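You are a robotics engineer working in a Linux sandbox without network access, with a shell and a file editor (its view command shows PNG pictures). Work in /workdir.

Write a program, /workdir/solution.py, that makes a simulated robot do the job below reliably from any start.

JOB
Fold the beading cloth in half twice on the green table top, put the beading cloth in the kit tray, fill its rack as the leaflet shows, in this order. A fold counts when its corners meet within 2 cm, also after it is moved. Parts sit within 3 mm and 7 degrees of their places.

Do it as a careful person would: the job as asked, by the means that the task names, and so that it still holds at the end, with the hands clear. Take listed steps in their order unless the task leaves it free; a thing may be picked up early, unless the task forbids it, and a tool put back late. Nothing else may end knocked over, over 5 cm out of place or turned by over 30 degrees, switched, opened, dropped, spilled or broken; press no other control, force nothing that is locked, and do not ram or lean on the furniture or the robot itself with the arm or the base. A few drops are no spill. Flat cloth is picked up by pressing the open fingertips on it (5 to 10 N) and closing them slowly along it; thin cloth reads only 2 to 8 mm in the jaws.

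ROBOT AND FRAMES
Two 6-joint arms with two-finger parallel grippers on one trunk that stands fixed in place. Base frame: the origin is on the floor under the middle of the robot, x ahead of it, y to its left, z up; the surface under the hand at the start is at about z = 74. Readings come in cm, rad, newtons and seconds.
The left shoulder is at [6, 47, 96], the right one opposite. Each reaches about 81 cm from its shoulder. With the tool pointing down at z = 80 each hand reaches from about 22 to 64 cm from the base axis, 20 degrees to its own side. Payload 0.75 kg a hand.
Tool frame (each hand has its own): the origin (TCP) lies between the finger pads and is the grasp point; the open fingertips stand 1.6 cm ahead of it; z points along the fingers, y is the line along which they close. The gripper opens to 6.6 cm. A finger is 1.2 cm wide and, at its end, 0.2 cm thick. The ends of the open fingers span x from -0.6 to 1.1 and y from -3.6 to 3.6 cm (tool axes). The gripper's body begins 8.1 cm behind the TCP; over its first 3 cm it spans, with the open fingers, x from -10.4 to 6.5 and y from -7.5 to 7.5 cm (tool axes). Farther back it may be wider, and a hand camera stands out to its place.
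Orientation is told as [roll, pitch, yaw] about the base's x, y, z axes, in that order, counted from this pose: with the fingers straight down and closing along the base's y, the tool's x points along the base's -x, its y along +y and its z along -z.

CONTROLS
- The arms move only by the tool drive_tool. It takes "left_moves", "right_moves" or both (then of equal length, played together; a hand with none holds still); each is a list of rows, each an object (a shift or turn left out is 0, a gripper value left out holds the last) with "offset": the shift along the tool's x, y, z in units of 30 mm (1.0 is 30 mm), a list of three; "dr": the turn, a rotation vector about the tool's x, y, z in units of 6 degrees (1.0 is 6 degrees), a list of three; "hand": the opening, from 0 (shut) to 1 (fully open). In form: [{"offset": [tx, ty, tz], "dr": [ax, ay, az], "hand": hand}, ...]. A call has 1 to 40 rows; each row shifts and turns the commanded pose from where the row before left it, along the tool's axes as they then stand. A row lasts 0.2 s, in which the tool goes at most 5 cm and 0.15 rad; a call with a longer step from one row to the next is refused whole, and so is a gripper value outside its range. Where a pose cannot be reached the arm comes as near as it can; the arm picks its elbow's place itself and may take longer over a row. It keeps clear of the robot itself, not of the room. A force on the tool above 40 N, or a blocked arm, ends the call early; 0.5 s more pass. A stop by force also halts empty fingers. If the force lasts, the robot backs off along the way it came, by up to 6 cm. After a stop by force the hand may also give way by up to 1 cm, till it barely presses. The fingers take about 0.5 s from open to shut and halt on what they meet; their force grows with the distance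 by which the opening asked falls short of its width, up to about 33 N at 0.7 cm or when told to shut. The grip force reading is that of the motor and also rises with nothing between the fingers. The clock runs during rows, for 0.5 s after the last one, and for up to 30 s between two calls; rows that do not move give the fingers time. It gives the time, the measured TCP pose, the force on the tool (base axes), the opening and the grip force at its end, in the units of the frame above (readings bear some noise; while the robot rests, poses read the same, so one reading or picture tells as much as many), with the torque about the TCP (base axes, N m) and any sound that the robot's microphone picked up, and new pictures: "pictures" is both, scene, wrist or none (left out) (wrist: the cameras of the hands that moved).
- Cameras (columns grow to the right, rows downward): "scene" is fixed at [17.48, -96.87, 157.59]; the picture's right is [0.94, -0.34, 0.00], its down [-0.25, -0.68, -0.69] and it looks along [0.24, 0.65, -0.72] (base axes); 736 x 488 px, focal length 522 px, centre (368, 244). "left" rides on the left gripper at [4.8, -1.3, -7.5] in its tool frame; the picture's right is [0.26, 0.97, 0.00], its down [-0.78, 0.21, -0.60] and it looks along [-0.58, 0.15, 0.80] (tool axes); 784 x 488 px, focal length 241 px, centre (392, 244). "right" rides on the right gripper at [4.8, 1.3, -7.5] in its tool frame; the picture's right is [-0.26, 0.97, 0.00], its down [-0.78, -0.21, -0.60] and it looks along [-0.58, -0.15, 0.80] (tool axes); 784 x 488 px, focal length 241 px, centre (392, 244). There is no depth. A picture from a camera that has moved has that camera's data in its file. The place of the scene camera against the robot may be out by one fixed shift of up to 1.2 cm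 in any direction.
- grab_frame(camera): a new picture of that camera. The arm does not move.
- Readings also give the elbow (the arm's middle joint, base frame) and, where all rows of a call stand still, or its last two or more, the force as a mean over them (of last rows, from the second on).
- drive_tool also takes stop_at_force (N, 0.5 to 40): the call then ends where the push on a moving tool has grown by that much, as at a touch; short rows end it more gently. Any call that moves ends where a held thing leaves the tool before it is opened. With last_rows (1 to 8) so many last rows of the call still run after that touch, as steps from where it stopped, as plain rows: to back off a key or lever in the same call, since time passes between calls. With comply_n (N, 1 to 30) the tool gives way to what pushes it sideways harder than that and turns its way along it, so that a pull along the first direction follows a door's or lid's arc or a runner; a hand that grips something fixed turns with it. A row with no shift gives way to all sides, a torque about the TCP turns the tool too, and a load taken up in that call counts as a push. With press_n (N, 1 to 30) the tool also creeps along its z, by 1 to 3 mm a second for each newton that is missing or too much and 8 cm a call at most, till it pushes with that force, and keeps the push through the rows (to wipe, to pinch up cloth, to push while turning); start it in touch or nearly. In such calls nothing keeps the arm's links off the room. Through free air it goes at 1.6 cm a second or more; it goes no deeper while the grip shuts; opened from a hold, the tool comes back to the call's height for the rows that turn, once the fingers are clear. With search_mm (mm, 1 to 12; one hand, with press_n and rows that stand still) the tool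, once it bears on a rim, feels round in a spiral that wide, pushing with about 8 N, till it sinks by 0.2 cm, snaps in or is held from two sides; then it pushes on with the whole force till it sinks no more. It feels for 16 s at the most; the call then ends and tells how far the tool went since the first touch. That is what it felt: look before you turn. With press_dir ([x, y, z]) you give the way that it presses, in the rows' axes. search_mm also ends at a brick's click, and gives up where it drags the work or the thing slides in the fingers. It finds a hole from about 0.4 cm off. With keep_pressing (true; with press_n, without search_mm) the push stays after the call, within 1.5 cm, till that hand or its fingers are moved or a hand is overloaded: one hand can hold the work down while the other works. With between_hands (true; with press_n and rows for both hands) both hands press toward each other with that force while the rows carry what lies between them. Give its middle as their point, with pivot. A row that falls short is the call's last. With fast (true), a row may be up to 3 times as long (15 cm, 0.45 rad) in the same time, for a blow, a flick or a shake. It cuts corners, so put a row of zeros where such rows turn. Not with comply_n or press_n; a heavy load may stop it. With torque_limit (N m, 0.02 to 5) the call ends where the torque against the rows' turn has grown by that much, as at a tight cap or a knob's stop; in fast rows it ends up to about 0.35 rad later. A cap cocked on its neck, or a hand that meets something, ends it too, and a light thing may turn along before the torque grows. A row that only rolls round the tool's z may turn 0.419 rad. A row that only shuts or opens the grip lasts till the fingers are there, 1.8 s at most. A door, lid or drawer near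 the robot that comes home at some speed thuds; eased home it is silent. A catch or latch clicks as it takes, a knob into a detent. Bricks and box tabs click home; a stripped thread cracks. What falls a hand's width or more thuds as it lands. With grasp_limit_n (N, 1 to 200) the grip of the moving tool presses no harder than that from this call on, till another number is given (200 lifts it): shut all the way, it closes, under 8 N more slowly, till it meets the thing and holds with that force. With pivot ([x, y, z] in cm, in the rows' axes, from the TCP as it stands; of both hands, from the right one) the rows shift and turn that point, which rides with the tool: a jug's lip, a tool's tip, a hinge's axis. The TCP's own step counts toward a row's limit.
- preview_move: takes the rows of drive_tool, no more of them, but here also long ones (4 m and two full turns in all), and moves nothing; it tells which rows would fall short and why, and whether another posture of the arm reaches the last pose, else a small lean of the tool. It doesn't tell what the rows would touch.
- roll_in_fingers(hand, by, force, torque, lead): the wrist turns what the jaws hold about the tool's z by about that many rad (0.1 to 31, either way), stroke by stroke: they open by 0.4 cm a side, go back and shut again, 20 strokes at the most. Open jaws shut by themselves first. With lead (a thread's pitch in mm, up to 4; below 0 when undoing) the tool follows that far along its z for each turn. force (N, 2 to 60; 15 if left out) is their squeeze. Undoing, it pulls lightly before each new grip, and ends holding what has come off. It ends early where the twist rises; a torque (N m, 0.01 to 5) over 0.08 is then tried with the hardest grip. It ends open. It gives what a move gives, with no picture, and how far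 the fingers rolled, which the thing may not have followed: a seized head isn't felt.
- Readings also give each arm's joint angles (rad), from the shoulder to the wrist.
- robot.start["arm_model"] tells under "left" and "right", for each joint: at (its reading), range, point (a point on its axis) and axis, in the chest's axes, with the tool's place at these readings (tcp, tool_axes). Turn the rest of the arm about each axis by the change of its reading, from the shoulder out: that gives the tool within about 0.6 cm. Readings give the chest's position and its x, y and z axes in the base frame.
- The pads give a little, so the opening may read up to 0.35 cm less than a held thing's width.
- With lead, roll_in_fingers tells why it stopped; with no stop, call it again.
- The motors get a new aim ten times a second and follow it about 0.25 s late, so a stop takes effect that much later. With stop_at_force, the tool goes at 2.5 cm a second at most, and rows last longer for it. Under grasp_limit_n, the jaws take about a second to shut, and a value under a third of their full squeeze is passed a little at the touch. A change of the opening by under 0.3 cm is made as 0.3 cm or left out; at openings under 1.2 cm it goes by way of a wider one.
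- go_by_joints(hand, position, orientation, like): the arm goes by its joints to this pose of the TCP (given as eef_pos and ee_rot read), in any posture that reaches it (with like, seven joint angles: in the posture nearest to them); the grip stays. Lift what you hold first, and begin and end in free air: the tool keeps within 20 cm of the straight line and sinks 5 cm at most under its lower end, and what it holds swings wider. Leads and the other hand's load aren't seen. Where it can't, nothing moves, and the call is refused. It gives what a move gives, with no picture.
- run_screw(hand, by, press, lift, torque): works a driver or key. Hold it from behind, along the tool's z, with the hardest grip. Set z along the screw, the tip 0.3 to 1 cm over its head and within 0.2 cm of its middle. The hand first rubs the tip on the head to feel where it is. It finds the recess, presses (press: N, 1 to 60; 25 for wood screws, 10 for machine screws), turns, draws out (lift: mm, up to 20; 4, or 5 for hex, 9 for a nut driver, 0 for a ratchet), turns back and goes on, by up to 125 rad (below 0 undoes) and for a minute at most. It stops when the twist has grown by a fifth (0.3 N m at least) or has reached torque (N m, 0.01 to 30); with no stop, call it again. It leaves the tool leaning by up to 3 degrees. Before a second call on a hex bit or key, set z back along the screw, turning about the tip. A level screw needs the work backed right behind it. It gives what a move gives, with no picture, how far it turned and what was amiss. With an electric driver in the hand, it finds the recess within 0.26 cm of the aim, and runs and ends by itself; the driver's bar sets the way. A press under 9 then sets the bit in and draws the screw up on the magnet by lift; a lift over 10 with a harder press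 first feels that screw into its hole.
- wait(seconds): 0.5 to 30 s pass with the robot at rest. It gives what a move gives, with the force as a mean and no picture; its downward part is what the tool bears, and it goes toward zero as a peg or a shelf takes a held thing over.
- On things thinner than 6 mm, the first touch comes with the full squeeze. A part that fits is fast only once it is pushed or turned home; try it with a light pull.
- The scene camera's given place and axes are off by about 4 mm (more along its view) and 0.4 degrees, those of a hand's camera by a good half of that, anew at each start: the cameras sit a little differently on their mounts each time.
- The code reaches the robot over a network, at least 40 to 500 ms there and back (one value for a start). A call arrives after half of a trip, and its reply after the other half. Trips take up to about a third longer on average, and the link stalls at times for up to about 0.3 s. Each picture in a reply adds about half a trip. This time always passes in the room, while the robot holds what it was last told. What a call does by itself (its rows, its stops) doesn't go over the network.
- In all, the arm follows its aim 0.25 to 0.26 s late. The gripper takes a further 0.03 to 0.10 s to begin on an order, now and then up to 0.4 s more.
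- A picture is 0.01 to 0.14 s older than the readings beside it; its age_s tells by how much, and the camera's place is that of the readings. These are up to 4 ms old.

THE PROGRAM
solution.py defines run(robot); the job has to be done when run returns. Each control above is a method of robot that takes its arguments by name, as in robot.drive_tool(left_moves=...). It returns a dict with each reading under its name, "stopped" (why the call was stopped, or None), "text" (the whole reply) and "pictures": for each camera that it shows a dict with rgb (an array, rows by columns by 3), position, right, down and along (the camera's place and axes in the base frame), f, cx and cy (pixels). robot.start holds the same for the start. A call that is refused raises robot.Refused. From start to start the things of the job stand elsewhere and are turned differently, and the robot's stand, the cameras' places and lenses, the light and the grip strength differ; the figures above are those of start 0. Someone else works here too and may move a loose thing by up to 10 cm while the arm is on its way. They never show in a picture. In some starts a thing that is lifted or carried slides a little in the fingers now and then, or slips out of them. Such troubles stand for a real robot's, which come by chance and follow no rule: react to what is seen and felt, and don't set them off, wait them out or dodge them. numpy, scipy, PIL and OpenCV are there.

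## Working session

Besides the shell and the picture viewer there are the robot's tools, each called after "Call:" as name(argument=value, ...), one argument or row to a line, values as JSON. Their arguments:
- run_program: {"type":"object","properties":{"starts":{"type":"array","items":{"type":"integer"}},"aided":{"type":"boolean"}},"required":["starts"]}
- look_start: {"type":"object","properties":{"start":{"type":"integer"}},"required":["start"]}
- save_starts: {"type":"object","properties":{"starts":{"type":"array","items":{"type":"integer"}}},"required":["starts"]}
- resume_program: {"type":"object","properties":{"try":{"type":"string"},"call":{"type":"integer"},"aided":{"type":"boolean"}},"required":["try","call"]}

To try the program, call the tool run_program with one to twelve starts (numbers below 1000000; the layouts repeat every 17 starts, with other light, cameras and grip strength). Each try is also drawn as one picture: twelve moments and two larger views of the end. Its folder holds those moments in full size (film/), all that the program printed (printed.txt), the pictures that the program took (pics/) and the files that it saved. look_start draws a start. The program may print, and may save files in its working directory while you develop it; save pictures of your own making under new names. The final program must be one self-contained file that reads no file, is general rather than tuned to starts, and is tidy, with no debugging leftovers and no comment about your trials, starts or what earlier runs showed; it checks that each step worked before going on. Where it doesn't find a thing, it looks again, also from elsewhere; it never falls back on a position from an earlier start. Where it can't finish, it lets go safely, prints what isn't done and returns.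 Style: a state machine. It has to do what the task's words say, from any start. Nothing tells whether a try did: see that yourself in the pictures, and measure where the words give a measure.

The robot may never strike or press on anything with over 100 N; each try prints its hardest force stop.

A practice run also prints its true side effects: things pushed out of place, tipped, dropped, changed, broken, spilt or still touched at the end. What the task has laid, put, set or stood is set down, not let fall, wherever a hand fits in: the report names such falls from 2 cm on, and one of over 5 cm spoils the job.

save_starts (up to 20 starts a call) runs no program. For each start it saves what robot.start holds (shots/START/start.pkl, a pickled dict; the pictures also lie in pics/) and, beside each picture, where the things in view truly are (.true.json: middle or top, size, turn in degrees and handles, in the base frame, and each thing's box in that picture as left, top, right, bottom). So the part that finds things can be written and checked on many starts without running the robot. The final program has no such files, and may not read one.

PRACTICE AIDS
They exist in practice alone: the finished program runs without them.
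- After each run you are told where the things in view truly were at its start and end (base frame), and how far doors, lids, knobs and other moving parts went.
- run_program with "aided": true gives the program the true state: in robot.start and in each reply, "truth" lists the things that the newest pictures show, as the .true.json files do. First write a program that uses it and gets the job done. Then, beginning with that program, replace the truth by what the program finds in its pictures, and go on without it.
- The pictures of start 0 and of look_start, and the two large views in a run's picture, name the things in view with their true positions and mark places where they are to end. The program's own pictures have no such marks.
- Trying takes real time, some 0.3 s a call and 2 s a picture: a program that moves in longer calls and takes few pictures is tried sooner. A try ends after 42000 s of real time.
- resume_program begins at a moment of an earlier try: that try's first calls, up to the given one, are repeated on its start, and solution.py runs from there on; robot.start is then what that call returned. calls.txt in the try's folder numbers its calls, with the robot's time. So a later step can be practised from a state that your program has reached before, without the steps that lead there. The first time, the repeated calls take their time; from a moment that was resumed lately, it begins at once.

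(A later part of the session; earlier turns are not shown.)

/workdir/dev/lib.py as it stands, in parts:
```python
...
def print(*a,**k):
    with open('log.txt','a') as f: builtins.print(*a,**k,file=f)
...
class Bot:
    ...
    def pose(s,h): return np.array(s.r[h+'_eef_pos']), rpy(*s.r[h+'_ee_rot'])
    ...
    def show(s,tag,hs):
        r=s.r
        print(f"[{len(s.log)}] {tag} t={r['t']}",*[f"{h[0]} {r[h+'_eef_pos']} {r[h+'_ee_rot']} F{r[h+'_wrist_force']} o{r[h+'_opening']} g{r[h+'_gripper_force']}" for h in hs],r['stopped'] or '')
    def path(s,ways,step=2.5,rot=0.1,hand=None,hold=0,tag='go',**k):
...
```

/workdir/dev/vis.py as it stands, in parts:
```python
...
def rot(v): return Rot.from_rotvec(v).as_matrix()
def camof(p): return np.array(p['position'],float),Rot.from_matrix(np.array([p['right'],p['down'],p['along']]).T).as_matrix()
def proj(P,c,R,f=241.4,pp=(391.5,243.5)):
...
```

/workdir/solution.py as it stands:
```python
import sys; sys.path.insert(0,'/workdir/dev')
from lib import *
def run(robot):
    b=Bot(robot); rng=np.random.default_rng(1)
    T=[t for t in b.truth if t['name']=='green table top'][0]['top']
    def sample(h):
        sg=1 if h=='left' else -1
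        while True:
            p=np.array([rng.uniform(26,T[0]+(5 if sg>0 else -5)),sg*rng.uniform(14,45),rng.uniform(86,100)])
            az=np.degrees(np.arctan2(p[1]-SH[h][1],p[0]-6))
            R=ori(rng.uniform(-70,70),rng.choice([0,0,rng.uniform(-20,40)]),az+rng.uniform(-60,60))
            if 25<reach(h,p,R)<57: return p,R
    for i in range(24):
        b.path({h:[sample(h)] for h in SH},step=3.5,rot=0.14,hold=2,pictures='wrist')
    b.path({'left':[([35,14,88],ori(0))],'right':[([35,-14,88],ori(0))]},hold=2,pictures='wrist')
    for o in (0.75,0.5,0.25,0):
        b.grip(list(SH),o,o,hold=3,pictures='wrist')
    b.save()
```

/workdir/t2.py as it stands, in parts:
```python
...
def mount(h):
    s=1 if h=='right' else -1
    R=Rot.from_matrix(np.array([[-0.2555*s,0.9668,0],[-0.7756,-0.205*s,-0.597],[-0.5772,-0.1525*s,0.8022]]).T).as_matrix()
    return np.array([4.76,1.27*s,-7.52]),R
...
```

```bash
cd /workdir; mkdir -p src; cat > src/a_base.py <<'E'
"""Fold the beading cloth twice, lay it in the kit tray and fill the tray's rack.

The arms' readings are several degrees off, so each hand calibrates itself on
the edges of the table and the tray, and every grasp and insertion is guided
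by the hand's own camera.  Lengths are in cm and in the base frame.
"""
import cv2
import numpy as np
from scipy.optimize import least_squares
from scipy.spatial.transform import Rotation
import pickle  #DBG
np.set_printoptions(precision=2, suppress=True, linewidth=170)  #DBG
def dbg(*a):  #DBG
    with open("log.txt", "a") as f:  #DBG
        print(*a, file=f)  #DBG

# ---------------------------------------------------------------- the robot

SIDES = ("left", "right")
SIGN = {"left": 1.0, "right": -1.0}
UP = np.array([0.0, 0.0, 1.0])
POINTING_DOWN = np.diag([-1.0, 1.0, -1.0])
UPPER_ARM, FOREARM, HAND = 30.58, 30.0, 19.97
JAW = 6.6  # widest opening
TIP = 1.65  # fingertips ahead of the TCP

# The right hand's camera in its tool frame; the left one is its mirror image.
CAMERA_AT = np.array([4.76, 1.27, -7.52])
CAMERA_AXES = np.array([[-0.2555, 0.9668, 0.0], [-0.7756, -0.205, -0.597], [-0.5772, -0.1525, 0.8022]]).T

# The +y finger of a shut hand: its straight edges, and two hulls that cover it.
FINGER_EDGES = np.array([[[0.764, 0.063, 1.730], [1.310, 1.359, -1.068]],
                         [[-0.189, 0.012, 1.559], [-2.084, 0.532, -3.722]]])
FINGER_HULLS = (np.array([[0.76, 0.06, 1.75], [-0.19, 0.0, 1.58], [1.9, 2.5, -3.9], [-2.55, 0.6, -5.7],
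                          [-2.0, 0.9, -6.0], [1.9, 0.6, -4.5], [-1.9, 2.4, -3.9]]),
                np.array([[2.3, 2.9, -4.2], [2.4, 1.9, -4.25], [2.95, 2.2, -5.07], [2.86, 2.5, -5.3],
                          [2.6, 2.65, -5.7], [2.1, 2.65, -7.0], [-2.0, 0.9, -6.0], [-2.0, 0.9, -9.0],
                          [-2.0, 2.9, -4.2]]))

# --------------------------------------------------------------- the things

TABLE_Z = 74.0
TABLE_HALF = np.array([30.0, 60.0])

# The tray's frame starts at the middle of the rack's outer edge, x into the tray.
TRAY_LENGTH, TRAY_HALF, RACK_DEPTH = 32.0, 12.0, 8.0
RACK_Z, RIM_Z, TRAY_FLOOR_Z = TABLE_Z + 2.5, TABLE_Z + 2.1, TABLE_Z + 0.5
RACK_X = 3.52
HOLES = {"red tube": (9.91, 1.25), "green tube": (6.02, 1.25), "blue tube": (2.14, 1.25),
         "needle case": (-1.55, 0.83), "wax": (-9.49, 1.79)}  # y and radius
#PARTS


class Trouble(Exception):
    """A step did not work out and the job cannot go on."""


# ----------------------------------------------------------------- geometry

def norm(v):
    return np.linalg.norm(v, axis=-1)


def unit(v):
    v = np.asarray(v, float)
    return v / np.maximum(norm(v), 1e-9)[..., None]


def turn(vector):
    return Rotation.from_rotvec(vector).as_matrix()


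def turn_between(a, b):
    """Rotation vector, in the outer frame, that takes orientation a to b."""
    return Rotation.from_matrix(b @ a.T).as_rotvec()


def heading(v):
    return float(np.arctan2(v[1], v[0]))


def toward(angle):
    return np.array([np.cos(angle), np.sin(angle), 0.0])


def wrap(angle, period=2 * np.pi):
    return (angle + period / 2) % period - period / 2


def at_height(p, z):
    return np.array([p[0], p[1], z], float)


def attitude(yaw, lean=0.0, lean_to=0.0):
    """Tool axes with this yaw, the fingers leaning from straight down toward heading lean_to."""
    return turn(np.cross(toward(lean_to), UP) * lean) @ turn(UP * yaw) @ POINTING_DOWN


def circle(centre, radius, axis=UP, count=24):
    """Points and tangents of a circle that runs anticlockwise about its axis."""
    u = unit(np.cross([0.31, 0.95, 0.02], axis))
    v = np.cross(axis, u)
    a = np.linspace(0, 2 * np.pi, count, endpoint=False)[:, None]
    return centre + radius * (np.cos(a) * u + np.sin(a) * v), np.cos(a) * v - np.sin(a) * u


def segment(a, b, count):
    """Points and tangents along a straight edge."""
    a, b = np.asarray(a, float), np.asarray(b, float)
    t = (np.arange(count)[:, None] + 0.5) / count
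    return a + t * (b - a), np.tile(unit(b - a), (count, 1))


def from_frame(frame, points):
    """Points given in a frame (x, y, yaw) on the table, as seen in the base frame."""
    return np.asarray(points, float) @ turn(UP * frame[2]).T + [frame[0], frame[1], 0.0]


def into_frame(frame, points):
    return (np.asarray(points, float) - [frame[0], frame[1], 0.0]) @ turn(UP * frame[2])


def shoulder(side):
    return np.array([6.0, 47.0 * SIGN[side], 96.0])


def stretch(side, p, R):
    """Distance from shoulder to wrist that this tool pose needs."""
    return float(norm(p - R[:, 2] * HAND - shoulder(side)))


def arm_joints(side, p, R):
    """Axes and places of the six joints for a tool pose."""
    base, wrist = shoulder(side), p - R[:, 2] * HAND
    across = unit(np.cross(UP, wrist - base))
    span = min(stretch(side, p, R), UPPER_ARM + FOREARM - 0.01)
    rise = np.arccos((UPPER_ARM ** 2 + span ** 2 - FOREARM ** 2) / (2 * UPPER_ARM * span))
    elbow = base + UPPER_ARM * turn(-across * rise) @ unit(wrist - base)
    forearm = unit(wrist - elbow)
    axes = [UP, across, across, forearm, unit(np.cross(forearm, R[:, 2])), R[:, 2]]
    return np.array(axes), np.array([base, base, elbow, wrist, wrist, wrist])


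def project(points, centre, axes, lens):
    q = (np.asarray(points, float) - centre) @ axes
    return q[..., :2] / np.maximum(q[..., 2:], 0.3) * lens[0] + lens[1:]


def robust_fit(misfit, x, mean, precision, scale, rounds=4):
    """Gauss-Newton on misfit(x) with Cauchy weights and a Gaussian prior.

    Returns x and the information that the misfits alone hold about it.
    """
    information = np.zeros_like(precision)
    for _ in range(rounds):
        e = misfit(x)
        J = np.array([misfit(x + d) - e for d in np.eye(len(x)) * 1e-5]).T / 1e-5
        w = 1.0 / (scale ** 2 + e ** 2)
        information = J.T @ (J * w[:, None])
        x = x - np.linalg.solve(information + precision, J.T @ (e * w) + precision @ (x - mean))
    return x, information

E
cat > src/b_view.py <<'E'

# ----------------------------------------------------------------- pictures

def sample(image, uv):
    """Bilinear samples of an image at an array of pixel positions."""
    uv = np.asarray(uv, np.float32)
    flat = uv.reshape(uv.shape[0], -1, 2)
    out = cv2.remap(image, flat[..., 0], flat[..., 1], cv2.INTER_LINEAR, borderMode=cv2.BORDER_REPLICATE)
    return out.reshape(uv.shape[:-1] + image.shape[2:])


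def scan(image, uv, normal, reach):
    """Find the steepest rise of an image along each normal, within reach pixels.

    For a colour image it is the steepest change.  Returns offsets and strengths.
    """
    reach = np.broadcast_to(reach, len(uv))[:, None]
    far = np.ceil(reach.max()) + 1.5
    s = np.arange(-far, far + 0.1, 0.5)
    along = normal[:, None, ::-1] * [-1, 1]
    line = uv[:, None] + normal[:, None] * s[None, :, None]
    profile = sum(sample(image, line + k * along) for k in (-1, 0, 1)) / 3
    rise, s = profile[:, 4:] - profile[:, :-4], s[2:-2]
    if rise.ndim == 3:
        rise = norm(rise)
    best = np.argmax(rise * (1 - 0.4 * (s / reach) ** 2) * (abs(s) <= reach), axis=1).clip(1, len(s) - 2)
    a, b, c = (rise[np.arange(len(uv)), best + k] for k in (-1, 0, 1))
    shift = np.clip(0.5 * (a - c) / np.minimum(a - 2 * b + c, -1e-6), -1, 1)
    return s[best] + 0.5 * shift, b * ((b >= a) & (b >= c))


class View:
    """A picture with its camera's pose and its colours measured against the table's green."""

    def __init__(self, picture, green=(-0.085, -0.2)):
        self.lens = np.array([picture["f"], picture["cx"] - 0.5, picture["cy"] - 0.5])
        self.centre = np.array(picture["position"], float)
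        self.axes = np.array([picture["right"], picture["down"], picture["along"]], float).T
        self.rgb = cv2.GaussianBlur(picture["rgb"].astype(np.float32), (0, 0), 0.7)
        log = np.log(self.rgb + 10)
        red, blue = log[..., 0] - log[..., 1], log[..., 2] - log[..., 1]
        for width in (0.1, 0.05):
            table = (abs(red - green[0]) < 0.7 * width) & (abs(blue - green[1]) < width) & (self.rgb[..., 1] > 70)
            if table.sum() > 3000:
                green = (float(np.median(red[table])), float(np.median(blue[table])))
        self.green = green
        self.level = float(np.median(self.rgb[..., 1][table])) if table.sum() > 3000 else 170.0
        self.red, self.blue, self.light = red - green[0], blue - green[1], log.mean(axis=2)
        self.tint = np.minimum(np.hypot(self.red, 0.7 * self.blue), 0.2)
        self.blind = np.zeros(red.shape, np.uint8)

    def pixel(self, points):
        return project(points, self.centre, self.axes, self.lens)

    def on_plane(self, uv, z):
        """Where the rays of these pixels meet the level plane at height z."""
        uv = np.asarray(uv, float)
        ray = np.concatenate([(uv - self.lens[1:]) / self.lens[0], np.ones(uv.shape[:-1] + (1,))], -1) @ self.axes.T
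        return self.centre + ray * (z - self.centre[2]) / np.minimum(ray[..., 2:], -1e-3)

    def open_at(self, uv):
        """Which pixels lie in the picture and clear of the fingers."""
        u, v = np.round(uv[..., 0]).astype(int), np.round(uv[..., 1]).astype(int)
        rows, columns = self.blind.shape
        inside = (u > 2) & (u < columns - 3) & (v > 2) & (v < rows - 3)
        return inside & (self.blind[v.clip(0, rows - 1), u.clip(0, columns - 1)] == 0)

    def sees(self, points):
        return self.open_at(self.pixel(points)) & ((points - self.centre) @ self.axes[:, 2] > 1.5)

    def edge_normals(self, points, tangents):
        """Pixels of edge points and the normals to their left in the picture."""
        uv = self.pixel(points)
        along = unit(self.pixel(points + 0.01 * tangents) - uv)
        return uv, along[:, ::-1] * [1, -1]

    def from_above(self, image, grid):
        """An image resampled at a grid of points, and where the grid is in sight."""
        return sample(image.astype(np.float32), self.pixel(grid)), self.sees(grid)

    def is_table(self):
        return (self.tint < 0.075) & (self.rgb[..., 1] > 0.25 * self.level)

    def is_cloth(self):
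        return (self.red > 0.36) & (self.blue < -0.2) & (self.red - self.blue > 0.75) & (self.red + self.blue < 0.55)

    def is_wood(self):
        return (self.red > 0.085) & (self.red < 0.4) & (self.blue < 0.08) & (self.rgb[..., 1] > 0.4 * self.level)


def level_grid(low, high, cell, z):
    """Points of a level grid, rows along x and columns along y."""
    x, y = np.meshgrid(np.arange(low[0], high[0], cell), np.arange(low[1], high[1], cell), indexing="ij")
    return np.stack([x, y, np.full(x.shape, z)], axis=-1)


def place_finger(points, opening, sign):
    return (points + [0.0, opening / 2, 0.0]) * [1.0, sign, 1.0]


def mounted_camera(side, error):
    """A hand camera's place and axes in the tool frame, given the error of its mount."""
    mirror = np.array([1.0, -SIGN[side], 1.0])
    axes = mirror[:, None] * CAMERA_AXES * [mirror[1], 1.0, 1.0]
    return CAMERA_AT * mirror + error[:3], turn(error[3:]) @ Rotation.from_matrix(axes).as_matrix()


def fit_mount(side, shots):
    """The error of a camera's mount, from the finger edges in (view, opening) pairs."""
    error = np.zeros(6)
    precision = np.diag(np.array([0.2, 0.2, 0.2, 0.003, 0.003, 0.003]) ** -2.0)
    for reach in (14, 9, 5, 3, 2):
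        found = []
        for view, opening in shots:
            view.centre, view.axes = mounted_camera(side, error)
            for sign in (1, -1):
                edges = place_finger(FINGER_EDGES, opening, sign)
                for a, b in (*edges, edges[:, 0]):
                    points, tangents = segment(a, b, int(3 + 4 * norm(b - a)))
                    uv, normal = view.edge_normals(points, tangents)
                    normal *= np.sign(normal[0] @ (uv[0] - view.pixel(edges.mean(axis=(0, 1)))))
                    offset, strength = scan(np.log(view.rgb.mean(axis=2) + 40), uv, normal, reach)
                    found.append(np.hstack([points, uv + normal * offset[:, None], normal])[strength > 0.15])
        points, uv, normal = np.split(np.vstack(found), [3, 5], axis=1)
        error, _ = robust_fit(
            lambda e: ((project(points, *mounted_camera(side, e), shots[0][0].lens) - uv) * normal).sum(axis=1),
            error, np.zeros(6), precision, reach / 4)
    return error

E
cat > src/c_world.py <<'E'

# -------------------------------------------------------------- calibration

class World:
    """Kalman filter over both arms' errors and the poses of the table and the tray."""

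    ARM_SPREAD = np.array([0.045] * 6 + [0.008] * 4 + [0.4] * 3 + [0.25] * 9)
    PLAY = np.array([0.12, 0.12, 0.1, 0.004, 0.004, 0.004])  # what no model of the arm foretells

    def __init__(self):
        n = len(self.ARM_SPREAD)
        self.slots = {"left": slice(0, n), "right": slice(n, 2 * n)}
        self.state = np.zeros(2 * n + 6)
        self.spread = np.diag(np.r_[self.ARM_SPREAD, self.ARM_SPREAD, 4.0, 4.0, 0.06, 1.0, 1.0, 0.04] ** 2)
        self.mount = {side: mounted_camera(side, np.zeros(6)) for side in SIDES}
        self.tray_found = False
        self.filled = set()
        for side in SIDES:  # the TCP is known to be read nearly right
            A = np.zeros((3, len(self.state)))
            A[:, self.slots[side]] = self.error_terms(side, np.array([40.0, 20.0 * SIGN[side], 85.0]), attitude(0))[:3]
            gain = self.spread @ A.T @ np.linalg.inv(A @ self.spread @ A.T + 0.5 ** 2 * np.eye(3))
            self.spread -= gain @ A @ self.spread

    @property
    def table(self):
        return self.state[-6:-3]

    @property
    def tray(self):
        return self.state[-3:]

    @staticmethod
    def error_terms(side, p, R):
        """How joint offsets, sag and a smooth position error shift and turn the tool."""
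        axes, places = arm_joints(side, p, R)
        joints = np.vstack([np.cross(axes, p - places).T, axes.T])
        weight = p - 10 * R[:, 2] - 4 * R[:, 0]
        load = (np.cross(weight - places, -UP) * axes).sum(axis=1) / [1, 45, 30, 5, 5, 1]
        where = (p - [40.0, 20.0 * SIGN[side], 85.0]) / 20
        field = np.kron(np.r_[1.0, where], np.eye(3))
        return np.hstack([joints, (joints * load)[:, 1:5], np.vstack([field, 0 * field])])

    def error(self, side, p, R):
        return self.error_terms(side, p, R) @ self.state[self.slots[side]]

    def true_pose(self, side, p, R):
        e = self.error(side, p, R)
        return p + e[:3], turn(e[3:]) @ R

    def read_pose(self, side, p, R):
        """The reading at which the tool truly has this pose."""
        q, Q = p, R
        for _ in range(2):
            e = self.error(side, q, Q)
            q, Q = p - e[:3], turn(-e[3:]) @ R
        return q, Q

    def camera(self, side, p, R):
        centre, axes = self.mount[side]
        return p + R @ centre, R @ axes

    def on_table(self, points, margin=0.0):
        return (abs(into_frame(self.table, points)[..., :2]) < TABLE_HALF - margin).all(axis=-1)

    def in_tray(self, points, margin=0.0):
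        local = into_frame(self.tray, points)
        return (abs(local[..., 0] - TRAY_LENGTH / 2) < TRAY_LENGTH / 2 + margin) & (abs(local[..., 1]) < TRAY_HALF + margin)

    def set_tray(self, pose):
        self.state[-3:] = pose
        self.spread[-3:, :] = self.spread[:, -3:] = 0.0
        self.spread[-3:, -3:] = np.diag([0.5, 0.5, 0.025]) ** 2
        self.tray_found = True

    def edges(self, view):
        """Known edges as (kind, points, tangents) in their own frames, outside to the left."""
        (x, y), z = TABLE_HALF, TABLE_Z - 0.1
        eye = into_frame(self.table, view.centre)
        out = [("table", *segment((-x, y, z), (x, y, z), 50)), ("table", *segment((x, -y, z), (-x, -y, z), 50)),
               ("seam", *segment((x, y, z), (x, -y, z), 80))]
        if eye[0] > -x:
            out.append(("table", *segment((-x, -y, z), (-x, y, z), 120)))
        if self.tray_found:
            eye, w = into_frame(self.tray, view.centre), TRAY_HALF
            near = RACK_Z if eye[0] > 0 else TABLE_Z
            out.append(("tray", *segment((0, -w, near), (0, w, near), 30)))
            for s in (1, -1):
                if s * eye[1] < w:
                    for a, b, top in ((0, RACK_DEPTH, RACK_Z), (RACK_DEPTH + 1, TRAY_LENGTH, RIM_Z)):
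                        out.append(("tray", *segment(*[(a, s * w, top), (b, s * w, top)][::s], int(b - a))))
            for name, (y, radius) in HOLES.items():
                if name not in self.filled:
                    points, tangents = circle(np.array([RACK_X, y, RACK_Z]), radius)
                    out.append(("hole", points, -tangents))
        return out

    def locate(self, side, view, p, R, learn=True):
        """Fit the true tool pose of a picture to the known edges; view.tool gets it."""
        A = np.zeros((12, len(self.state)))
        A[:6, self.slots[side]] = self.error_terms(side, p, R)
        A[6:, -6:] = np.eye(6)
        mean = A @ self.state
        prior = A @ self.spread @ A.T + np.diag(np.r_[self.PLAY, np.zeros(6)] ** 2)
        precision = np.linalg.inv(prior)

        def pixels(z, points, on_tray):
            placed = np.where(on_tray[:, None], from_frame(z[9:], points), from_frame(z[6:9], points))
            return project(placed, *self.camera(side, p + z[:3], turn(z[3:6]) @ R), view.lens)

        def settle(z):
            view.tool = (p + z[:3], turn(z[3:6]) @ R)
            view.centre, view.axes = self.camera(side, *view.tool)

        z, spread, information = mean, prior, np.zeros((12, 12))
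        settle(z)
        edges = self.edges(view)
        kinds = np.concatenate([[kind] * len(points) for kind, points, _ in edges])
        points, tangents = (np.vstack([edge[k] for edge in edges]) for k in (1, 2))
        on_tray = (kinds == "tray") | (kinds == "hole")
        view.rack_fit = 0
        for least in (4.0, 4.0, 3.0, 2.5, 2.0):
            uv = pixels(z, points, on_tray)
            normal = unit(pixels(z, points + 0.01 * tangents, on_tray) - uv)[:, ::-1] * [1, -1]
            J = np.array([((pixels(z + d, points, on_tray) - uv) * normal).sum(axis=1) for d in np.eye(12) * 1e-5]).T / 1e-5
            reach = least + 3 * np.sqrt(((J @ spread) * J).sum(axis=1))
            placed = np.where(on_tray[:, None], from_frame(z[9:], points), from_frame(z[6:9], points))
            span = view.lens[0] / norm(placed - view.centre)
            usable = view.sees(placed) & (reach < np.where(kinds == "hole", 1.3 * span, np.where(on_tray, 45, 150)))
            found, hit = self.find_edges(view, kinds, uv, normal, np.minimum(reach, 70), usable)
            if hit.sum() < 12:
                break
            scale = np.maximum(reach[hit] / 4, 0.7)
            for shrink in (2.0, 1.0, 0.5):
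                z, information = robust_fit(
                    lambda x: ((pixels(x, points[hit], on_tray[hit]) - found[hit]) * normal[hit]).sum(axis=1),
                    z, mean, precision, np.maximum(scale * shrink, 0.7), rounds=2)
            information *= 0.25  # neighbouring edge points share their errors
            spread = np.linalg.inv(precision + 0.3 * information)
            settle(z)
            close = hit & (abs(((pixels(z, points, on_tray) - found) * normal).sum(axis=1)) < 1.2)
            view.rack_fit = int((close & (kinds == "hole")).sum())
            view.rack_due = int((usable & (kinds == "hole")).sum())
            view.fit = (int(close.sum()), int(hit.sum()), int(usable.sum()), found[close], found[hit & ~close])  #DBG
        view.z, view.info, view.surprise = z, information, z - mean  #DBG
        if learn:
            gain = self.spread @ A.T @ precision
            self.state = self.state + gain @ (z - mean)
            self.spread = self.spread - gain @ (prior - np.linalg.inv(precision + information)) @ gain.T

    @staticmethod
    def find_edges(view, kinds, uv, normal, reach, usable):
        """Search across each edge for the change of colour that belongs to its kind."""
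        found, hit = uv.copy(), np.zeros(len(uv), bool)
        looks = {"table": (view.tint, 0.035), "seam": (view.blue.clip(0, 0.3), 0.045),
                 "tray": (-view.red.clip(0, 0.25), 0.04), "hole": (view.light, 0.15)}
        table, cloth = view.is_table().astype(np.float32), view.is_cloth().astype(np.float32)
        for kind, (image, least) in looks.items():
            i = np.flatnonzero(usable & (kinds == kind))
            if len(i) == 0:
                continue
            offset, strength = scan(image, uv[i], normal[i], reach[i])
            found[i] = uv[i] + normal[i] * offset[:, None]
            inner, outer = found[i] - 4 * normal[i], found[i] + 4 * normal[i]
            good = (strength > least) & view.open_at(inner) & view.open_at(outer)
            good &= (sample(cloth, inner) < 0.5) | (kind == "hole")
            if kind == "table":
                good &= (sample(table, inner) > 0.5) & (sample(table, outer) < 0.5) & (sample(cloth, outer) < 0.5)
            elif kind == "seam":
                good &= (sample(table, inner) > 0.5) & (sample(view.blue, outer) > 0.12) & (sample(view.red, outer) < 0.04)
            elif kind == "tray":
                good &= sample(view.red, outer) < 0.07
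            else:
                good &= sample(view.is_wood().astype(np.float32), outer) + (sample(view.rgb[..., 1], outer) > 240) > 0.5
            hit[i] = good
        return found, hit

    def find_table(self, views):
        """Lay the table's rectangle over the green that the pictures show."""
        cell = 1.0
        grid = level_grid((-30, -130), (150, 130), cell, TABLE_Z)
        votes = np.zeros(grid.shape[:2], np.float32)
        for view in views:
            green, seen = view.from_above(view.is_table(), grid)
            dark, _ = view.from_above((view.rgb.max(axis=2) < 0.35 * view.level) | view.is_cloth(), grid)
            votes += seen * (green - 0.4 * (1 - green) * (1 - dark))
        size = np.round(2 * TABLE_HALF / cell).astype(int)
        score = cv2.boxFilter(votes, -1, (int(size[1]), int(size[0])), normalize=False, borderType=cv2.BORDER_CONSTANT)
        if score.max() < 400:
            return False
        best = score > score.max() - 10
        self.state[-6:-3] = np.r_[grid[best].mean(axis=0)[:2], 0.0]
        return True

    def search_tray(self, views):
        """The pose at which the tray's outline best covers the wood on the table, or None."""
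        cell, best = 0.4, (0.0, None)
        local = level_grid((-3, -TRAY_HALF - 3), (TRAY_LENGTH + 3, TRAY_HALF + 3), cell, RIM_Z)
        inside = (abs(local[..., 0] - TRAY_LENGTH / 2) < TRAY_LENGTH / 2) & (abs(local[..., 1]) < TRAY_HALF)
        template = np.where(inside, 1.0, -1.5).astype(np.float32)
        for y, radius in HOLES.values():
            template[np.hypot(local[..., 0] - RACK_X, local[..., 1] - y) < radius] = -3.0
        for yaw in self.table[2] + np.radians(np.arange(-24, 25, 2)):
            grid = from_frame((*self.table[:2], yaw), level_grid((-40, -68), (40, 68), cell, RIM_Z))
            votes = np.zeros(grid.shape[:2], np.float32)
            for view in views:
                wood = view.is_wood() & (view.rgb[..., 0] > 0.8 * view.level)
                vote, seen = view.from_above(wood.astype(np.float32) - view.is_table(), grid)
                votes += vote * seen * self.on_table(grid)
            score = cv2.matchTemplate(votes / len(views), template, cv2.TM_CCORR)
            i, j = np.unravel_index(score.argmax(), score.shape)
            if score[i, j] > best[0]:
                origin = grid[i, j] - turn(UP * yaw) @ local[0, 0]
                best = (score[i, j], np.array([origin[0], origin[1], yaw]))
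        dbg("tray score", best)  #DBG
        return best[1] if best[0] * cell ** 2 > 150 else None

E
cat > dev/load.py <<'E'
import glob,sys,os
src=''.join(open(f).read() for f in sorted(glob.glob('/workdir/src/*.py')))
exec(compile(src,'all','exec'),globals())
def dbg(*a):
    if VERB: print(*a)
VERB=False
def readpose(r,h): return np.array(r[h+'_eef_pos']),Rotation.from_euler('xyz',r[h+'_ee_rot']).as_matrix()@POINTING_DOWN
def mkview(W,r,h):
    v=View(r['pictures'][h]); v.centre,v.axes=W.mount[h]
    for sg in(1,-1):
        for hull in FINGER_HULLS: cv2.fillConvexPoly(v.blind,cv2.convexHull(np.round(v.pixel(place_finger(hull,r[h+'_opening'],sg))).astype(np.int32)),1)
    v.blind=cv2.dilate(v.blind,np.ones((5,5),np.uint8))
    v.tool=W.true_pose(h,*readpose(r,h)); v.centre,v.axes=W.camera(h,*v.tool)
    return v
def draw(v):
    im=v.rgb.astype(np.uint8).copy(); im[v.blind>0,2]=120
    if hasattr(v,'fit'):
        for u in v.fit[3]: cv2.circle(im,tuple(np.round(u).astype(int).tolist()),1,(255,0,255),-1)
        for u in v.fit[4]: cv2.circle(im,tuple(np.round(u).astype(int).tolist()),2,(255,0,0),-1)
    return im
def sheet(ims,cols,sc,out='/workdir/v/a.png'):
    ims=[cv2.resize(i,None,fx=sc,fy=sc,interpolation=cv2.INTER_AREA if sc<1 else cv2.INTER_CUBIC) for i in ims]
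    ims+=[ims[0]*0]*(-len(ims)%cols)
    cv2.imwrite(out,np.vstack([np.hstack(ims[i:i+cols]) for i in range(0,len(ims),cols)])[...,::-1])
E
cat > t7.py <<'E'
import sys,time; sys.path.insert(0,'dev')
from load import *
ims=[];F=[]
for s in (0,6,12):
    r0=pickle.load(open(f'shots/{s}/start.pkl','rb')); L=[r for n,k,r in pickle.load(open(f'runs/005_start{s}/log.pkl','rb'))]
    W=World(); t0=time.time()
    for h in SIDES:
        e=fit_mount(h,[(View(r['pictures'][h]),r[h+'_opening']) for r in (r0,L[-5],L[-3])]); W.mount[h]=mounted_camera(h,e); print(h,'mount',e[:3],np.degrees(e[3:]))
    print(W.find_table([View(r0['pictures']['scene'])]+[mkview(W,r0,h) for h in SIDES]),W.table,time.time()-t0)
    for i,r in enumerate([r0]+L[:25]):
        for h in SIDES:
            v=mkview(W,r,h); W.locate(h,v,*readpose(r,h))
            if i==2 and h=='right':
                tr=W.search_tray([v]); print('tray',tr); W.set_tray(tr)
            if hasattr(v,'fit'):
                F.append((s,h,readpose(r,h),v.z,v.info))
                if s==12 and (i<8 or i%3==0): print(i,h[0],v.fit[:3],v.rack_fit,v.surprise[:3],np.degrees(v.surprise[3:6]),'err',v.z[:3],np.degrees(v.z[3:6]))
            if s==12 and i in (0,1,3,8,25,13): ims.append(draw(v))
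    print(W.table,W.tray,time.time()-t0)
    for h in SIDES: x=W.state[W.slots[h]]; print(h,np.degrees(x[:10]),x[10:])
sheet(ims,3,0.66); pickle.dump(F,open('F.pkl','wb'))
E
python3 t7.py
```

```text
left mount [-0.08  0.05 -0.16] [-0.15 -0.01 -0.21]
right mount [-0.03  0.12 -0.14] [0.06 0.18 0.43]
True [55. -3.  0.] 1.1824872493743896
tray [ 29.87 -35.23   0.  ]
[54.36 -1.79  0.  ] [ 29.85 -35.46   0.  ] 3.7721078395843506
left [ 0.89 -0.81  0.44 -2.91  1.27 -3.21  0.24 -0.    0.05  0.05] [ 0.27  0.32 -0.13 -0.16 -0.08  0.05 -0.04  0.21 -0.11  0.1   0.08  0.05]
right [-1.21 -0.43  0.7   4.13 -0.61 -3.48  0.03 -0.08  0.15  0.05] [ 0.09 -0.4   0.06 -0.13 -0.06 -0.13  0.09 -0.14  0.02  0.03 -0.05 -0.05]
left mount [ 0.29 -0.13 -0.32] [-0.14 -0.    0.04]
right mount [-0.17 -0.12  0.28] [ 0.02 -0.05  0.01]
True [60.  2.  0.] 1.1521310806274414
tray [ 34.95 -30.48  -0.  ]
[59.49  3.09 -0.  ] [ 34.83 -30.44  -0.01] 3.7055296897888184
left [-0.22  0.81 -0.48  1.24  0.94  1.03 -0.37  0.06  0.15  0.12] [ 0.04  0.13  0.05 -0.04  0.07 -0.1   0.1  -0.14  0.17  0.04  0.19 -0.26]
right [-0.09 -0.25  0.58  0.77 -0.63 -1.16  0.05  0.06  0.04  0.03] [ 0.1  -0.26  0.22 -0.1  -0.1  -0.03  0.17 -0.14  0.12  0.11 -0.04 -0.07]
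left mount [ 0.37 -0.1  -0.34] [ 0.13  0.11 -0.26]
right mount [0.09 0.34 0.02] [ 0.11 -0.12  0.25]
True [49. -6.  0.] 1.1263680458068848
0 l (81, 81, 88) 0 [0.19 0.04 0.03] [ 1.11 -3.06 -2.33] err [0.19 0.04 0.03] [ 1.11 -3.06 -2.33]
0 r (82, 82, 111) 0 [-0.21 -0.34  0.04] [-1.88  3.57  0.2 ] err [-0.21 -0.34  0.04] [-1.88  3.57  0.2 ]
1 l (41, 41, 42) 0 [0.04 0.21 0.13] [-0.13 -0.5  -0.74] err [0.07 0.36 0.16] [ 2.26 -1.76 -6.27]
1 r (45, 46, 67) 0 [-0.08 -0.1  -0.05] [ 0.3   0.08 -0.04] err [-0.37 -0.2   0.04] [-0.59  3.93 -1.37]
2 l (46, 46, 86) 0 [ 0.02  0.08 -0.25] [ 0.44 -0.34 -0.3 ] err [ 0.11  0.17 -0.07] [ 2.45 -3.01 -5.63]
tray [ 24.65 -39.79  -0.01]
2 r (77, 81, 98) 0 [ 0.08 -0.22 -0.02] [ 0.08 -0.14  0.33] err [-0.24 -0.59  0.  ] [-0.63  3.87 -0.84]
3 l (62, 62, 65) 0 [-0.12 -0.05  0.05] [-0.15 -0.43 -0.06] err [0.05 0.18 0.05] [ 1.35 -3.2  -6.28]
3 r (180, 180, 220) 91 [-0.03  0.2  -0.  ] [ 0.01  0.18 -0.36] err [-0.38 -0.2   0.06] [ 0.29  4.15 -1.16]
4 l (79, 80, 87) 0 [ 0.03  0.01 -0.11] [-0.02 -0.23  0.02] err [ 0.32  0.74 -0.37] [ 1.87 -3.33 -5.76]
4 r (131, 131, 167) 19 [-0.13  0.21 -0.11] [ 0.28  0.23 -0.19] err [-0.33  0.51 -0.14] [ 1.94  3.69 -0.63]
5 l (42, 42, 49) 0 [ 0.05 -0.   -0.12] [ 0.17 -0.05 -0.06] err [-0.24 -0.5   0.17] [ 1.86 -2.32 -7.71]
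5 r (95, 96, 120) 0 [-0.15 -0.05 -0.07] [0.37 0.25 0.1 ] err [ 0.15 -0.72 -0.73] [-1.42  3.63 -1.99]
6 l (57, 57, 114) 0 [-0.06 -0.13  0.12] [ 0.03  0.04 -0.05] err [0.05 0.02 0.05] [ 2.49 -2.96 -5.88]
6 r (143, 145, 193) 62 [-0.1  -0.15 -0.06] [ 0.01  0.06 -0.1 ] err [-0.49  0.54 -0.06] [ 2.56  3.3  -0.22]
7 l (68, 69, 78) 0 [ 0.19  0.19 -0.01] [-0.35 -0.23 -0.19] err [ 0.46  1.02 -0.34] [ 1.76 -2.75 -7.55]
7 r (118, 118, 177) 52 [ 0.06 -0.07  0.08] [ 0.28  0.55 -0.11] err [-0.4  -0.64  0.07] [-1.05  4.25 -2.13]
9 l (81, 82, 89) 0 [ 0.06 -0.08  0.14] [0.18 0.12 0.11] err [ 0.25  0.51 -0.13] [ 0.91 -3.37 -6.26]
9 r (126, 126, 180) 56 [ 0.03 -0.05 -0.03] [ 0.06  0.29 -0.07] err [-0.5  -0.56  0.12] [-0.74  4.39 -1.98]
12 l (68, 71, 72) 0 [-0.06 -0.    0.01] [-0.01 -0.16  0.14] err [0.14 0.22 0.01] [ 1.2  -3.23 -6.86]
12 r (44, 45, 90) 0 [0.03 0.13 0.  ] [0.04 0.   0.06] err [ 0.34 -1.39 -0.23] [-1.9   1.58 -4.43]
15 l (72, 77, 131) 0 [-0.1   0.05 -0.09] [ 0.23 -0.11 -0.02] err [ 0.05  0.37 -0.1 ] [ 1.86 -3.09 -6.55]
15 r (85, 89, 141) 12 [-0.04 -0.14  0.02] [-0.04  0.06 -0.15] err [-0.67 -0.45  0.01] [ 0.3   4.29 -1.56]
18 l (56, 56, 57) 0 [0.16 0.08 0.1 ] [-0.09 -0.15  0.15] err [-0.31  0.06 -0.32] [ 4.7  -2.98 -4.61]
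18 r (106, 106, 177) 34 [0.1  0.08 0.02] [ 0.09  0.13 -0.02] err [-0.11 -0.79  0.19] [-1.47  4.18 -1.68]
21 l (41, 42, 46) 0 [ 0.04 -0.01  0.02] [-0.02 -0.21  0.06] err [-0.17 -0.05 -0.08] [ 2.89 -3.72 -6.06]
21 r (167, 168, 232) 112 [-0.02 -0.01 -0.02] [ 0.11 -0.02 -0.13] err [-0.22 -0.84  0.12] [-1.25  4.06 -1.77]
24 l (72, 72, 77) 0 [-0.01 -0.   -0.08] [ 0.08 -0.15 -0.  ] err [ 0.05  0.08 -0.07] [ 1.62 -3.35 -6.37]
24 r (98, 100, 119) 27 [-0.06  0.   -0.19] [ 0.26 -0.18  0.18] err [-0.18 -0.87  0.  ] [-1.72  3.46 -2.02]
[49.3  -6.81 -0.01] [ 24.26 -39.98  -0.02] 3.650047540664673
left [-1.55 -0.38  0.54  3.29 -2.11  3.76  0.14  0.06  0.02  0.09] [-0.22  0.44  0.03 -0.14 -0.23  0.18  0.18  0.05  0.01  0.02  0.01  0.09]
right [-0.97  0.1  -0.06  2.02  3.67  0.03  0.01  0.12  0.21 -0.06] [ 0.68  0.15  0.19  0.01 -0.13 -0.11  0.18 -0.08  0.13  0.02 -0.21  0.03]
```

View /workdir/v/a.png

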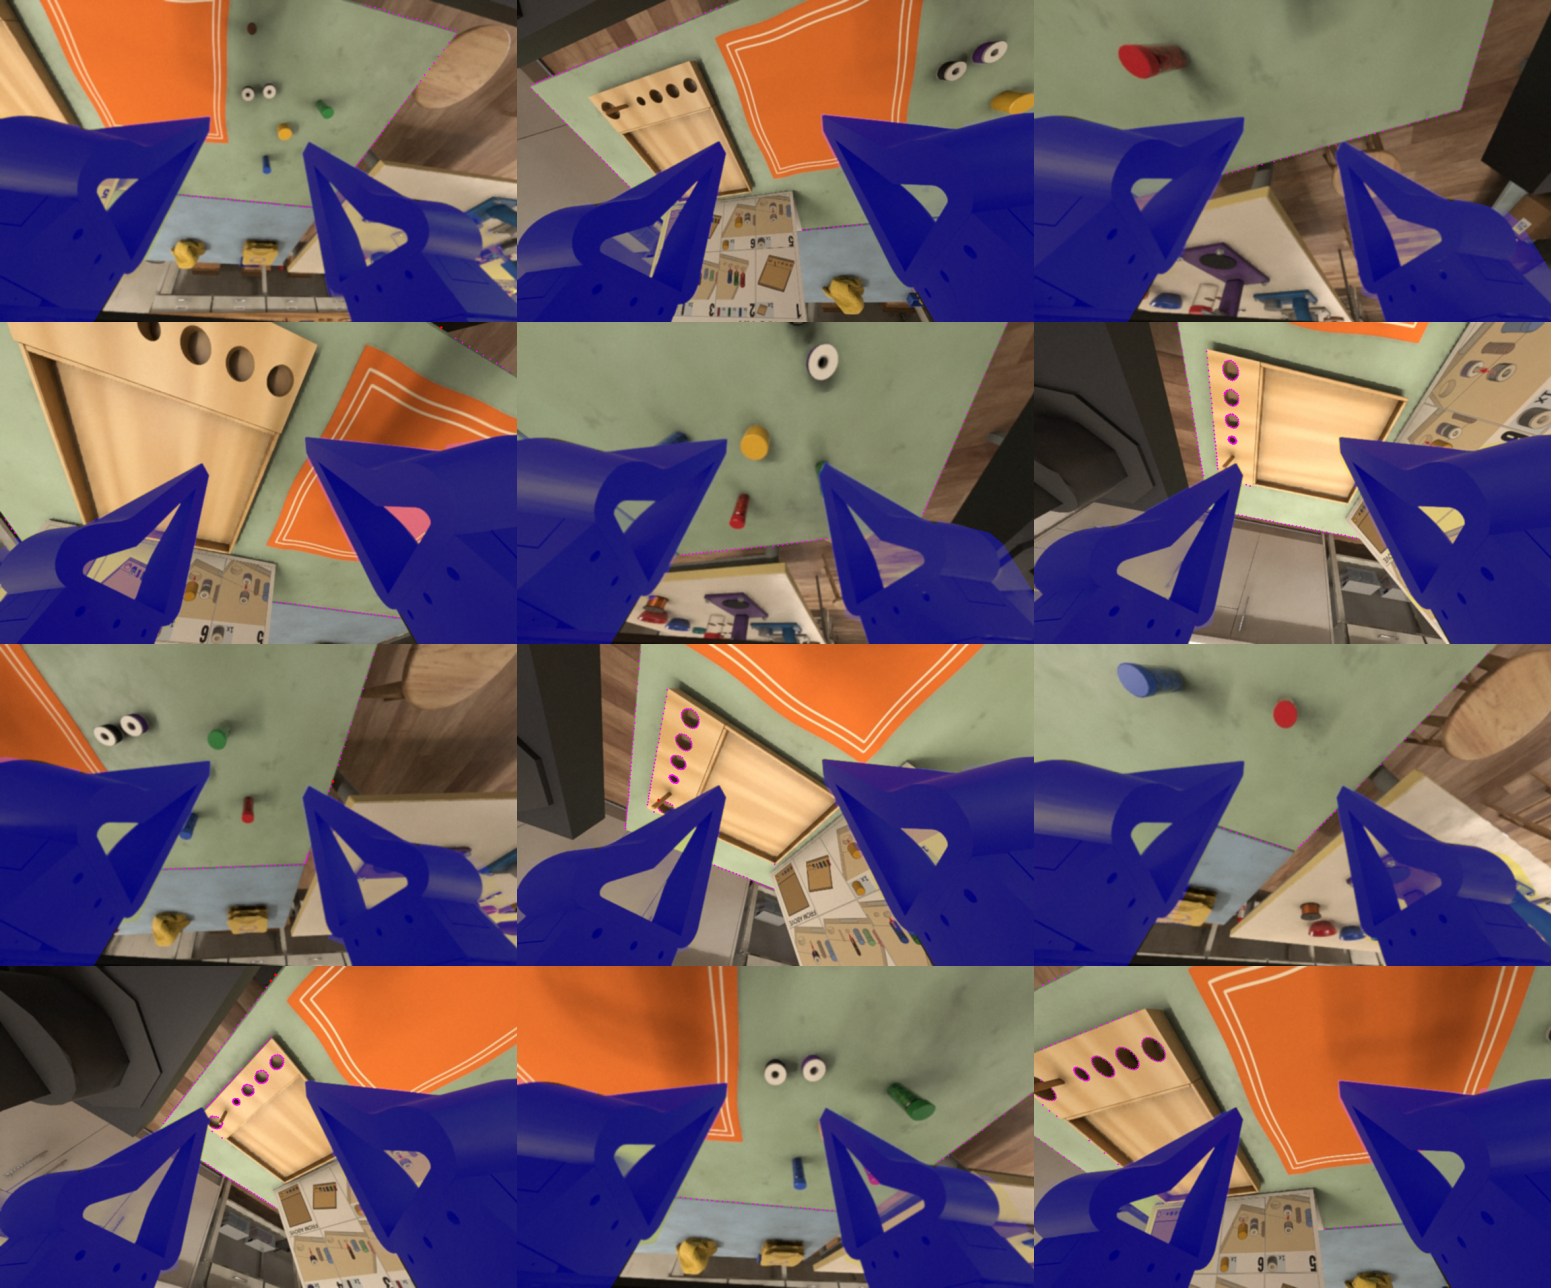

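```bash
cd /workdir
cat > src/d_rig.py <<'E'

# ------------------------------------------------------------------- motion

class Rig:
    """Both arms, moved in true poses, and their calibrated cameras."""

    def __init__(self, robot):
        self.robot, self.reply, self.world = robot, robot.start, World()
        self.green = {side: (-0.085, -0.2) for side in SIDES}
        self.calls = 0  #DBG
        self.truth = robot.start.get("truth")  #DBG

    def reading(self, side):
        R = Rotation.from_euler("xyz", self.reply[side + "_ee_rot"]).as_matrix() @ POINTING_DOWN
        return np.array(self.reply[side + "_eef_pos"]), R

    def pose(self, side):
        return self.world.true_pose(side, *self.reading(side))

    def opening(self, side):
        return self.reply[side + "_opening"]

    def drive(self, rows, **options):
        """Play each side's rows; returns why the arms stopped early, or None."""
        count = max(len(r) for r in rows.values())
        for first in range(0, count, 40):
            chunk = {side + "_moves": (r + [{}] * (count - len(r)))[first:first + 40] for side, r in rows.items()}
            last = first + 40 >= count
            self.reply = self.robot.drive_tool(**chunk, **{k: v for k, v in options.items() if last or k != "pictures"})
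            self.calls += 1  #DBG
            self.truth = self.reply.get("truth") or self.truth  #DBG
            dbg(f"  [{self.calls}] t{self.reply['t']} n{count}", *[f"{s[0]} {self.pose(s)[0]} F{self.reply[s + '_wrist_force']} o{self.opening(s)} g{self.reply[s + '_gripper_force']}" for s in rows], options or "", self.reply["stopped"] or "")  #DBG
            if self.reply["stopped"]:
                break
        return self.reply["stopped"]

    def rows(self, ways, step=3.5, jaw=None):
        """Rows that take the hands together through their lists of true poses.

        A pose may have the jaws' opening as a third item; jaw sets it at once.
        """
        rows = {side: [] for side in ways}
        now = {side: self.reading(side) for side in ways}
        width = {side: self.opening(side) for side in ways}
        for stage in zip(*ways.values()):
            goals = {side: self.world.read_pose(side, *pose[:2]) for side, pose in zip(ways, stage)}
            legs = {side: (p - now[side][0], now[side][1].T @ turn_between(now[side][1], R)) for side, (p, R) in goals.items()}
            count = int(max(np.ceil(max(norm(d) / step, norm(w) / min(0.14, 0.05 * step), 1)) for d, w in legs.values()))
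            for (side, (d, w)), pose in zip(legs.items(), stage):
                for i in range(count):
                    R = now[side][1] @ turn(w * i / count)
                    row = {"offset": (R.T @ d / count / 3).tolist(), "dr": (np.degrees(w) / count / 6).tolist()}
                    if len(pose) > 2:
                        row["hand"] = float(np.clip(np.interp(i + 1, [0, count], [width[side], pose[2]]) / JAW, 0, 1))
                    elif jaw is not None:
                        row["hand"] = float(np.clip(jaw / JAW, 0, 1))
                    rows[side].append(row)
                width[side] = pose[2] if len(pose) > 2 else width[side]
            now = goals
        return rows

    def move(self, ways, step=3.5, jaw=None, **options):
        return self.drive(self.rows(ways, step, jaw), **options)

    def go(self, side, p, R=None, **options):
        return self.move({side: [(np.asarray(p, float), self.pose(side)[1] if R is None else R)]}, **options)

    def jaws(self, sides, width, rows=2, **options):
        return self.drive({side: [{"hand": float(np.clip(width / JAW, 0, 1))}] * rows for side in sides}, **options)

    def retake(self, side, shift, twist, rise=1.0):
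        """Rows that back every joint off and come down again, shifted and turned.

        Friction then holds each joint back as it did before, so that even a
        very small correction is followed.
        """
        p, R = self.reading(side)
        axes, places = arm_joints(side, p, R)
        J = np.vstack([np.cross(axes, p - places).T, axes.T])
        back = np.linalg.lstsq(J, np.r_[UP * rise, 0, 0, 0], rcond=1e-3)[0]
        back[[1, 2, 4]] = np.where(back[[1, 2, 4]] < 0, -1, 1) * np.maximum(abs(back[[1, 2, 4]]), 0.018)
        back[[0, 3, 5]] = 0.018, -0.03, 0.03
        d, w = np.split(J @ back, 2)
        away = {"offset": (R.T @ (d + shift) / 3).tolist(), "dr": (np.degrees(R.T @ (w + twist)) / 6).tolist()}
        R = turn(w + twist) @ R
        home = {"offset": (R.T @ -d / 6).tolist(), "dr": (np.degrees(R.T @ -w) / 12).tolist()}
        return [away, {}, home, home]

    def settle(self, goals, within=0.15, tries=3, rise=1.0):
        """Correct the hands until they stand at their true poses; returns whether they do."""
        for attempt in range(tries + 1):
            off = {side: (p - self.pose(side)[0], turn_between(self.pose(side)[1], R)) for side, (p, R) in goals.items()}
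            off = {side: (d, w) for side, (d, w) in off.items() if norm(d) > within or norm(w) > within / 12}
            dbg("     settle", {s[0]: (d, np.degrees(w)) for s, (d, w) in off.items()})  #DBG
            if not off or attempt == tries:
                return not off
            if max(max(norm(d), 30 * norm(w)) for d, w in off.values()) > 2.0:
                self.move({side: [goals[side]] for side in off}, step=2.0)
            else:
                self.drive({side: self.retake(side, d, w, rise) for side, (d, w) in off.items()})

    def view(self, side, learn=True):
        """The hand's picture in the last reply, with the fingers masked and the pose fitted."""
        view = View(self.reply["pictures"][side], self.green[side])
        self.green[side] = view.green
        view.centre, view.axes = self.world.mount[side]
        for sign in (1, -1):
            for hull in FINGER_HULLS:
                outline = np.round(view.pixel(place_finger(hull, self.opening(side), sign))).astype(np.int32)
                cv2.fillConvexPoly(view.blind, cv2.convexHull(outline), 1)
        view.blind = cv2.dilate(view.blind, np.ones((5, 5), np.uint8))
        view.tool = self.pose(side)
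        view.centre, view.axes = self.world.camera(side, *view.tool)
        if self.world.table_found:
            self.world.locate(side, view, *self.reading(side), learn=learn)
            dbg("     view", side, getattr(view, "fit", [0] * 3)[:3], view.rack_fit, view.surprise[:3], np.degrees(view.surprise[3:6]))  #DBG
        pickle.dump(dict(side=side, pic=self.reply["pictures"][side], centre=view.centre, axes=view.axes, tool=view.tool, blind=np.packbits(view.blind), opening=self.opening(side), reading=self.reading(side), truth=self.truth, world=self.world.__dict__), open(f"v{self.calls:03d}_{side}.pkl", "wb"))  #DBG
        return view

    def look(self, *sides, learn=True):
        """Fresh pictures from hands at rest."""
        for _ in range(3):
            self.drive({side: [{}] for side in sides}, pictures="wrist")
            if all(side in self.reply["pictures"] for side in sides):
                return [self.view(side, learn) for side in sides]
        raise Trouble("a hand camera gives no picture")

E
sed -i 's/        self.tray_found = False/        self.table_found = self.tray_found = False/; s/^        self.state\[-6:-3\] = np.r_\[grid\[best\].*/&\n        self.table_found = True/' src/c_world.py
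cat > build.py <<'E'
#!/usr/bin/env python3
import glob,sys,re
src=''.join(open(f).read() for f in sorted(glob.glob('/workdir/src/*.py')))
if sys.argv[1:]==['final']:
    src=''.join(l for l in src.splitlines(True) if not l.rstrip().endswith('#DBG'))
    src=re.sub(r'\n{4,}','\n\n\n',src).rstrip()+'\n'
elif sys.argv[1:]:
    src+='\n'+open('/workdir/dev/exp.py').read()+'\n'+open(sys.argv[1]).read()
compile(src,'solution.py','exec'); open('/workdir/solution.py','w').write(src)
E
chmod +x build.py
cat > dev/exp.py <<'E'
def boot(robot):
    rig=Rig(robot); W=rig.world; r0=robot.start
    shots={h:[(View(r0['pictures'][h]),rig.opening(h))] for h in SIDES}
    for h in SIDES: W.mount[h]=mounted_camera(h,fit_mount(h,shots[h]))
    W.find_table([View(r0['pictures']['scene'])]+[rig.view(h) for h in SIDES])
    vs=[rig.view(h) for h in SIDES]
    rig.move({h:[(np.array([38,22*SIGN[h],96.]),attitude(-0.3*SIGN[h]))] for h in SIDES}); vs+=rig.look(*SIDES)
    W.set_tray(W.search_tray(vs))
    rig.move({h:[(np.array([34,12*SIGN[h],88.]),attitude(-0.5*SIGN[h]))] for h in SIDES}); vs+=rig.look(*SIDES)
    dbg('table',W.table,'tray',W.tray)
    return rig
def keep(rig): pickle.dump(rig.world.__dict__,open('/workdir/world.pkl','wb'))
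def again(robot):
    rig=Rig(robot); rig.world.__dict__.update(pickle.load(open('/workdir/world.pkl','rb'))); return rig
def corners(rig,tag=''):
    t=[t for t in rig.truth if t['name']=='beading cloth'][0]; dbg(tag,'TRUE',t['own_corners'],t['top_z'],t['lies_open']); return np.array(t['own_corners'])
def snap(rig,tag='',sides=SIDES):
    rig.drive({h:[{}] for h in sides},pictures='both'); return corners(rig,tag)
E
cat > e1.py <<'E'
def run(robot):
    rig=boot(robot); keep(rig); c=corners(rig)
    ex=unit(c[3]-c[0]); ey=np.cross(UP,ex); yaw=heading(ex)
    op=4.5; inset=1.5
    # far corners -> near
    G={}
    for h,k in (('left',3),('right',2)):
        s=SIGN[h]; tip=at_height(c[k]-ex*inset-s*ey*(op/2+1.0),TABLE_Z+0.2)
        for lean in np.radians(np.arange(0,50,2)):
            R=attitude(yaw,lean,yaw); p=tip-R[:,2]*TIP
            if stretch(h,p,R)<57.5: break
        dbg(h,'lean',np.degrees(lean)); G[h]=(p,R)
    rig.move({h:[(p+UP*9,R),(p+UP*1.5,R)] for h,(p,R) in G.items()},jaw=op)
    rig.settle({h:(p+UP*1.2,R) for h,(p,R) in G.items()})
    for h in SIDES:
        p,R=G[h]; dn=(R.T@-UP).tolist()
        rig.drive({h:[{}]*6},press_n=6,press_dir=dn,pictures='wrist')
        n=10
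        rows=[{'hand':op*(1-(i+1)/n)/JAW,'offset':[0,-SIGN[h]*op/2/n/3,0]} for i in range(n)]+[{}]*2
        rig.drive({h:rows},press_n=6,press_dir=dn,pictures='wrist')
    c1=snap(rig,'pinched')
    P={h:rig.pose(h) for h in SIDES}
    L=32.3-2*inset
    def arc(t,h):
        p,R=P[h]; a=np.pi*t
        return p-ex*L/2*(1-np.cos(a))+UP*(11*np.sin(a)+1.5*t),attitude(yaw,np.arccos(-R[2,2])*(1-t),yaw)
    rig.move({h:[arc(t,h) for t in np.linspace(0.05,0.5,10)] for h in SIDES},step=2.5); snap(rig,'top')
    rig.move({h:[arc(t,h) for t in np.linspace(0.55,1,10)] for h in SIDES},step=2.5); snap(rig,'down')
    rig.jaws(SIDES,op); snap(rig,'open')
    rig.move({h:[(rig.pose(h)[0]+UP*12-ex*2,rig.pose(h)[1])] for h in SIDES},jaw=JAW); snap(rig,'up')
E
./build.py e1.py
```

```text
(no output)
```

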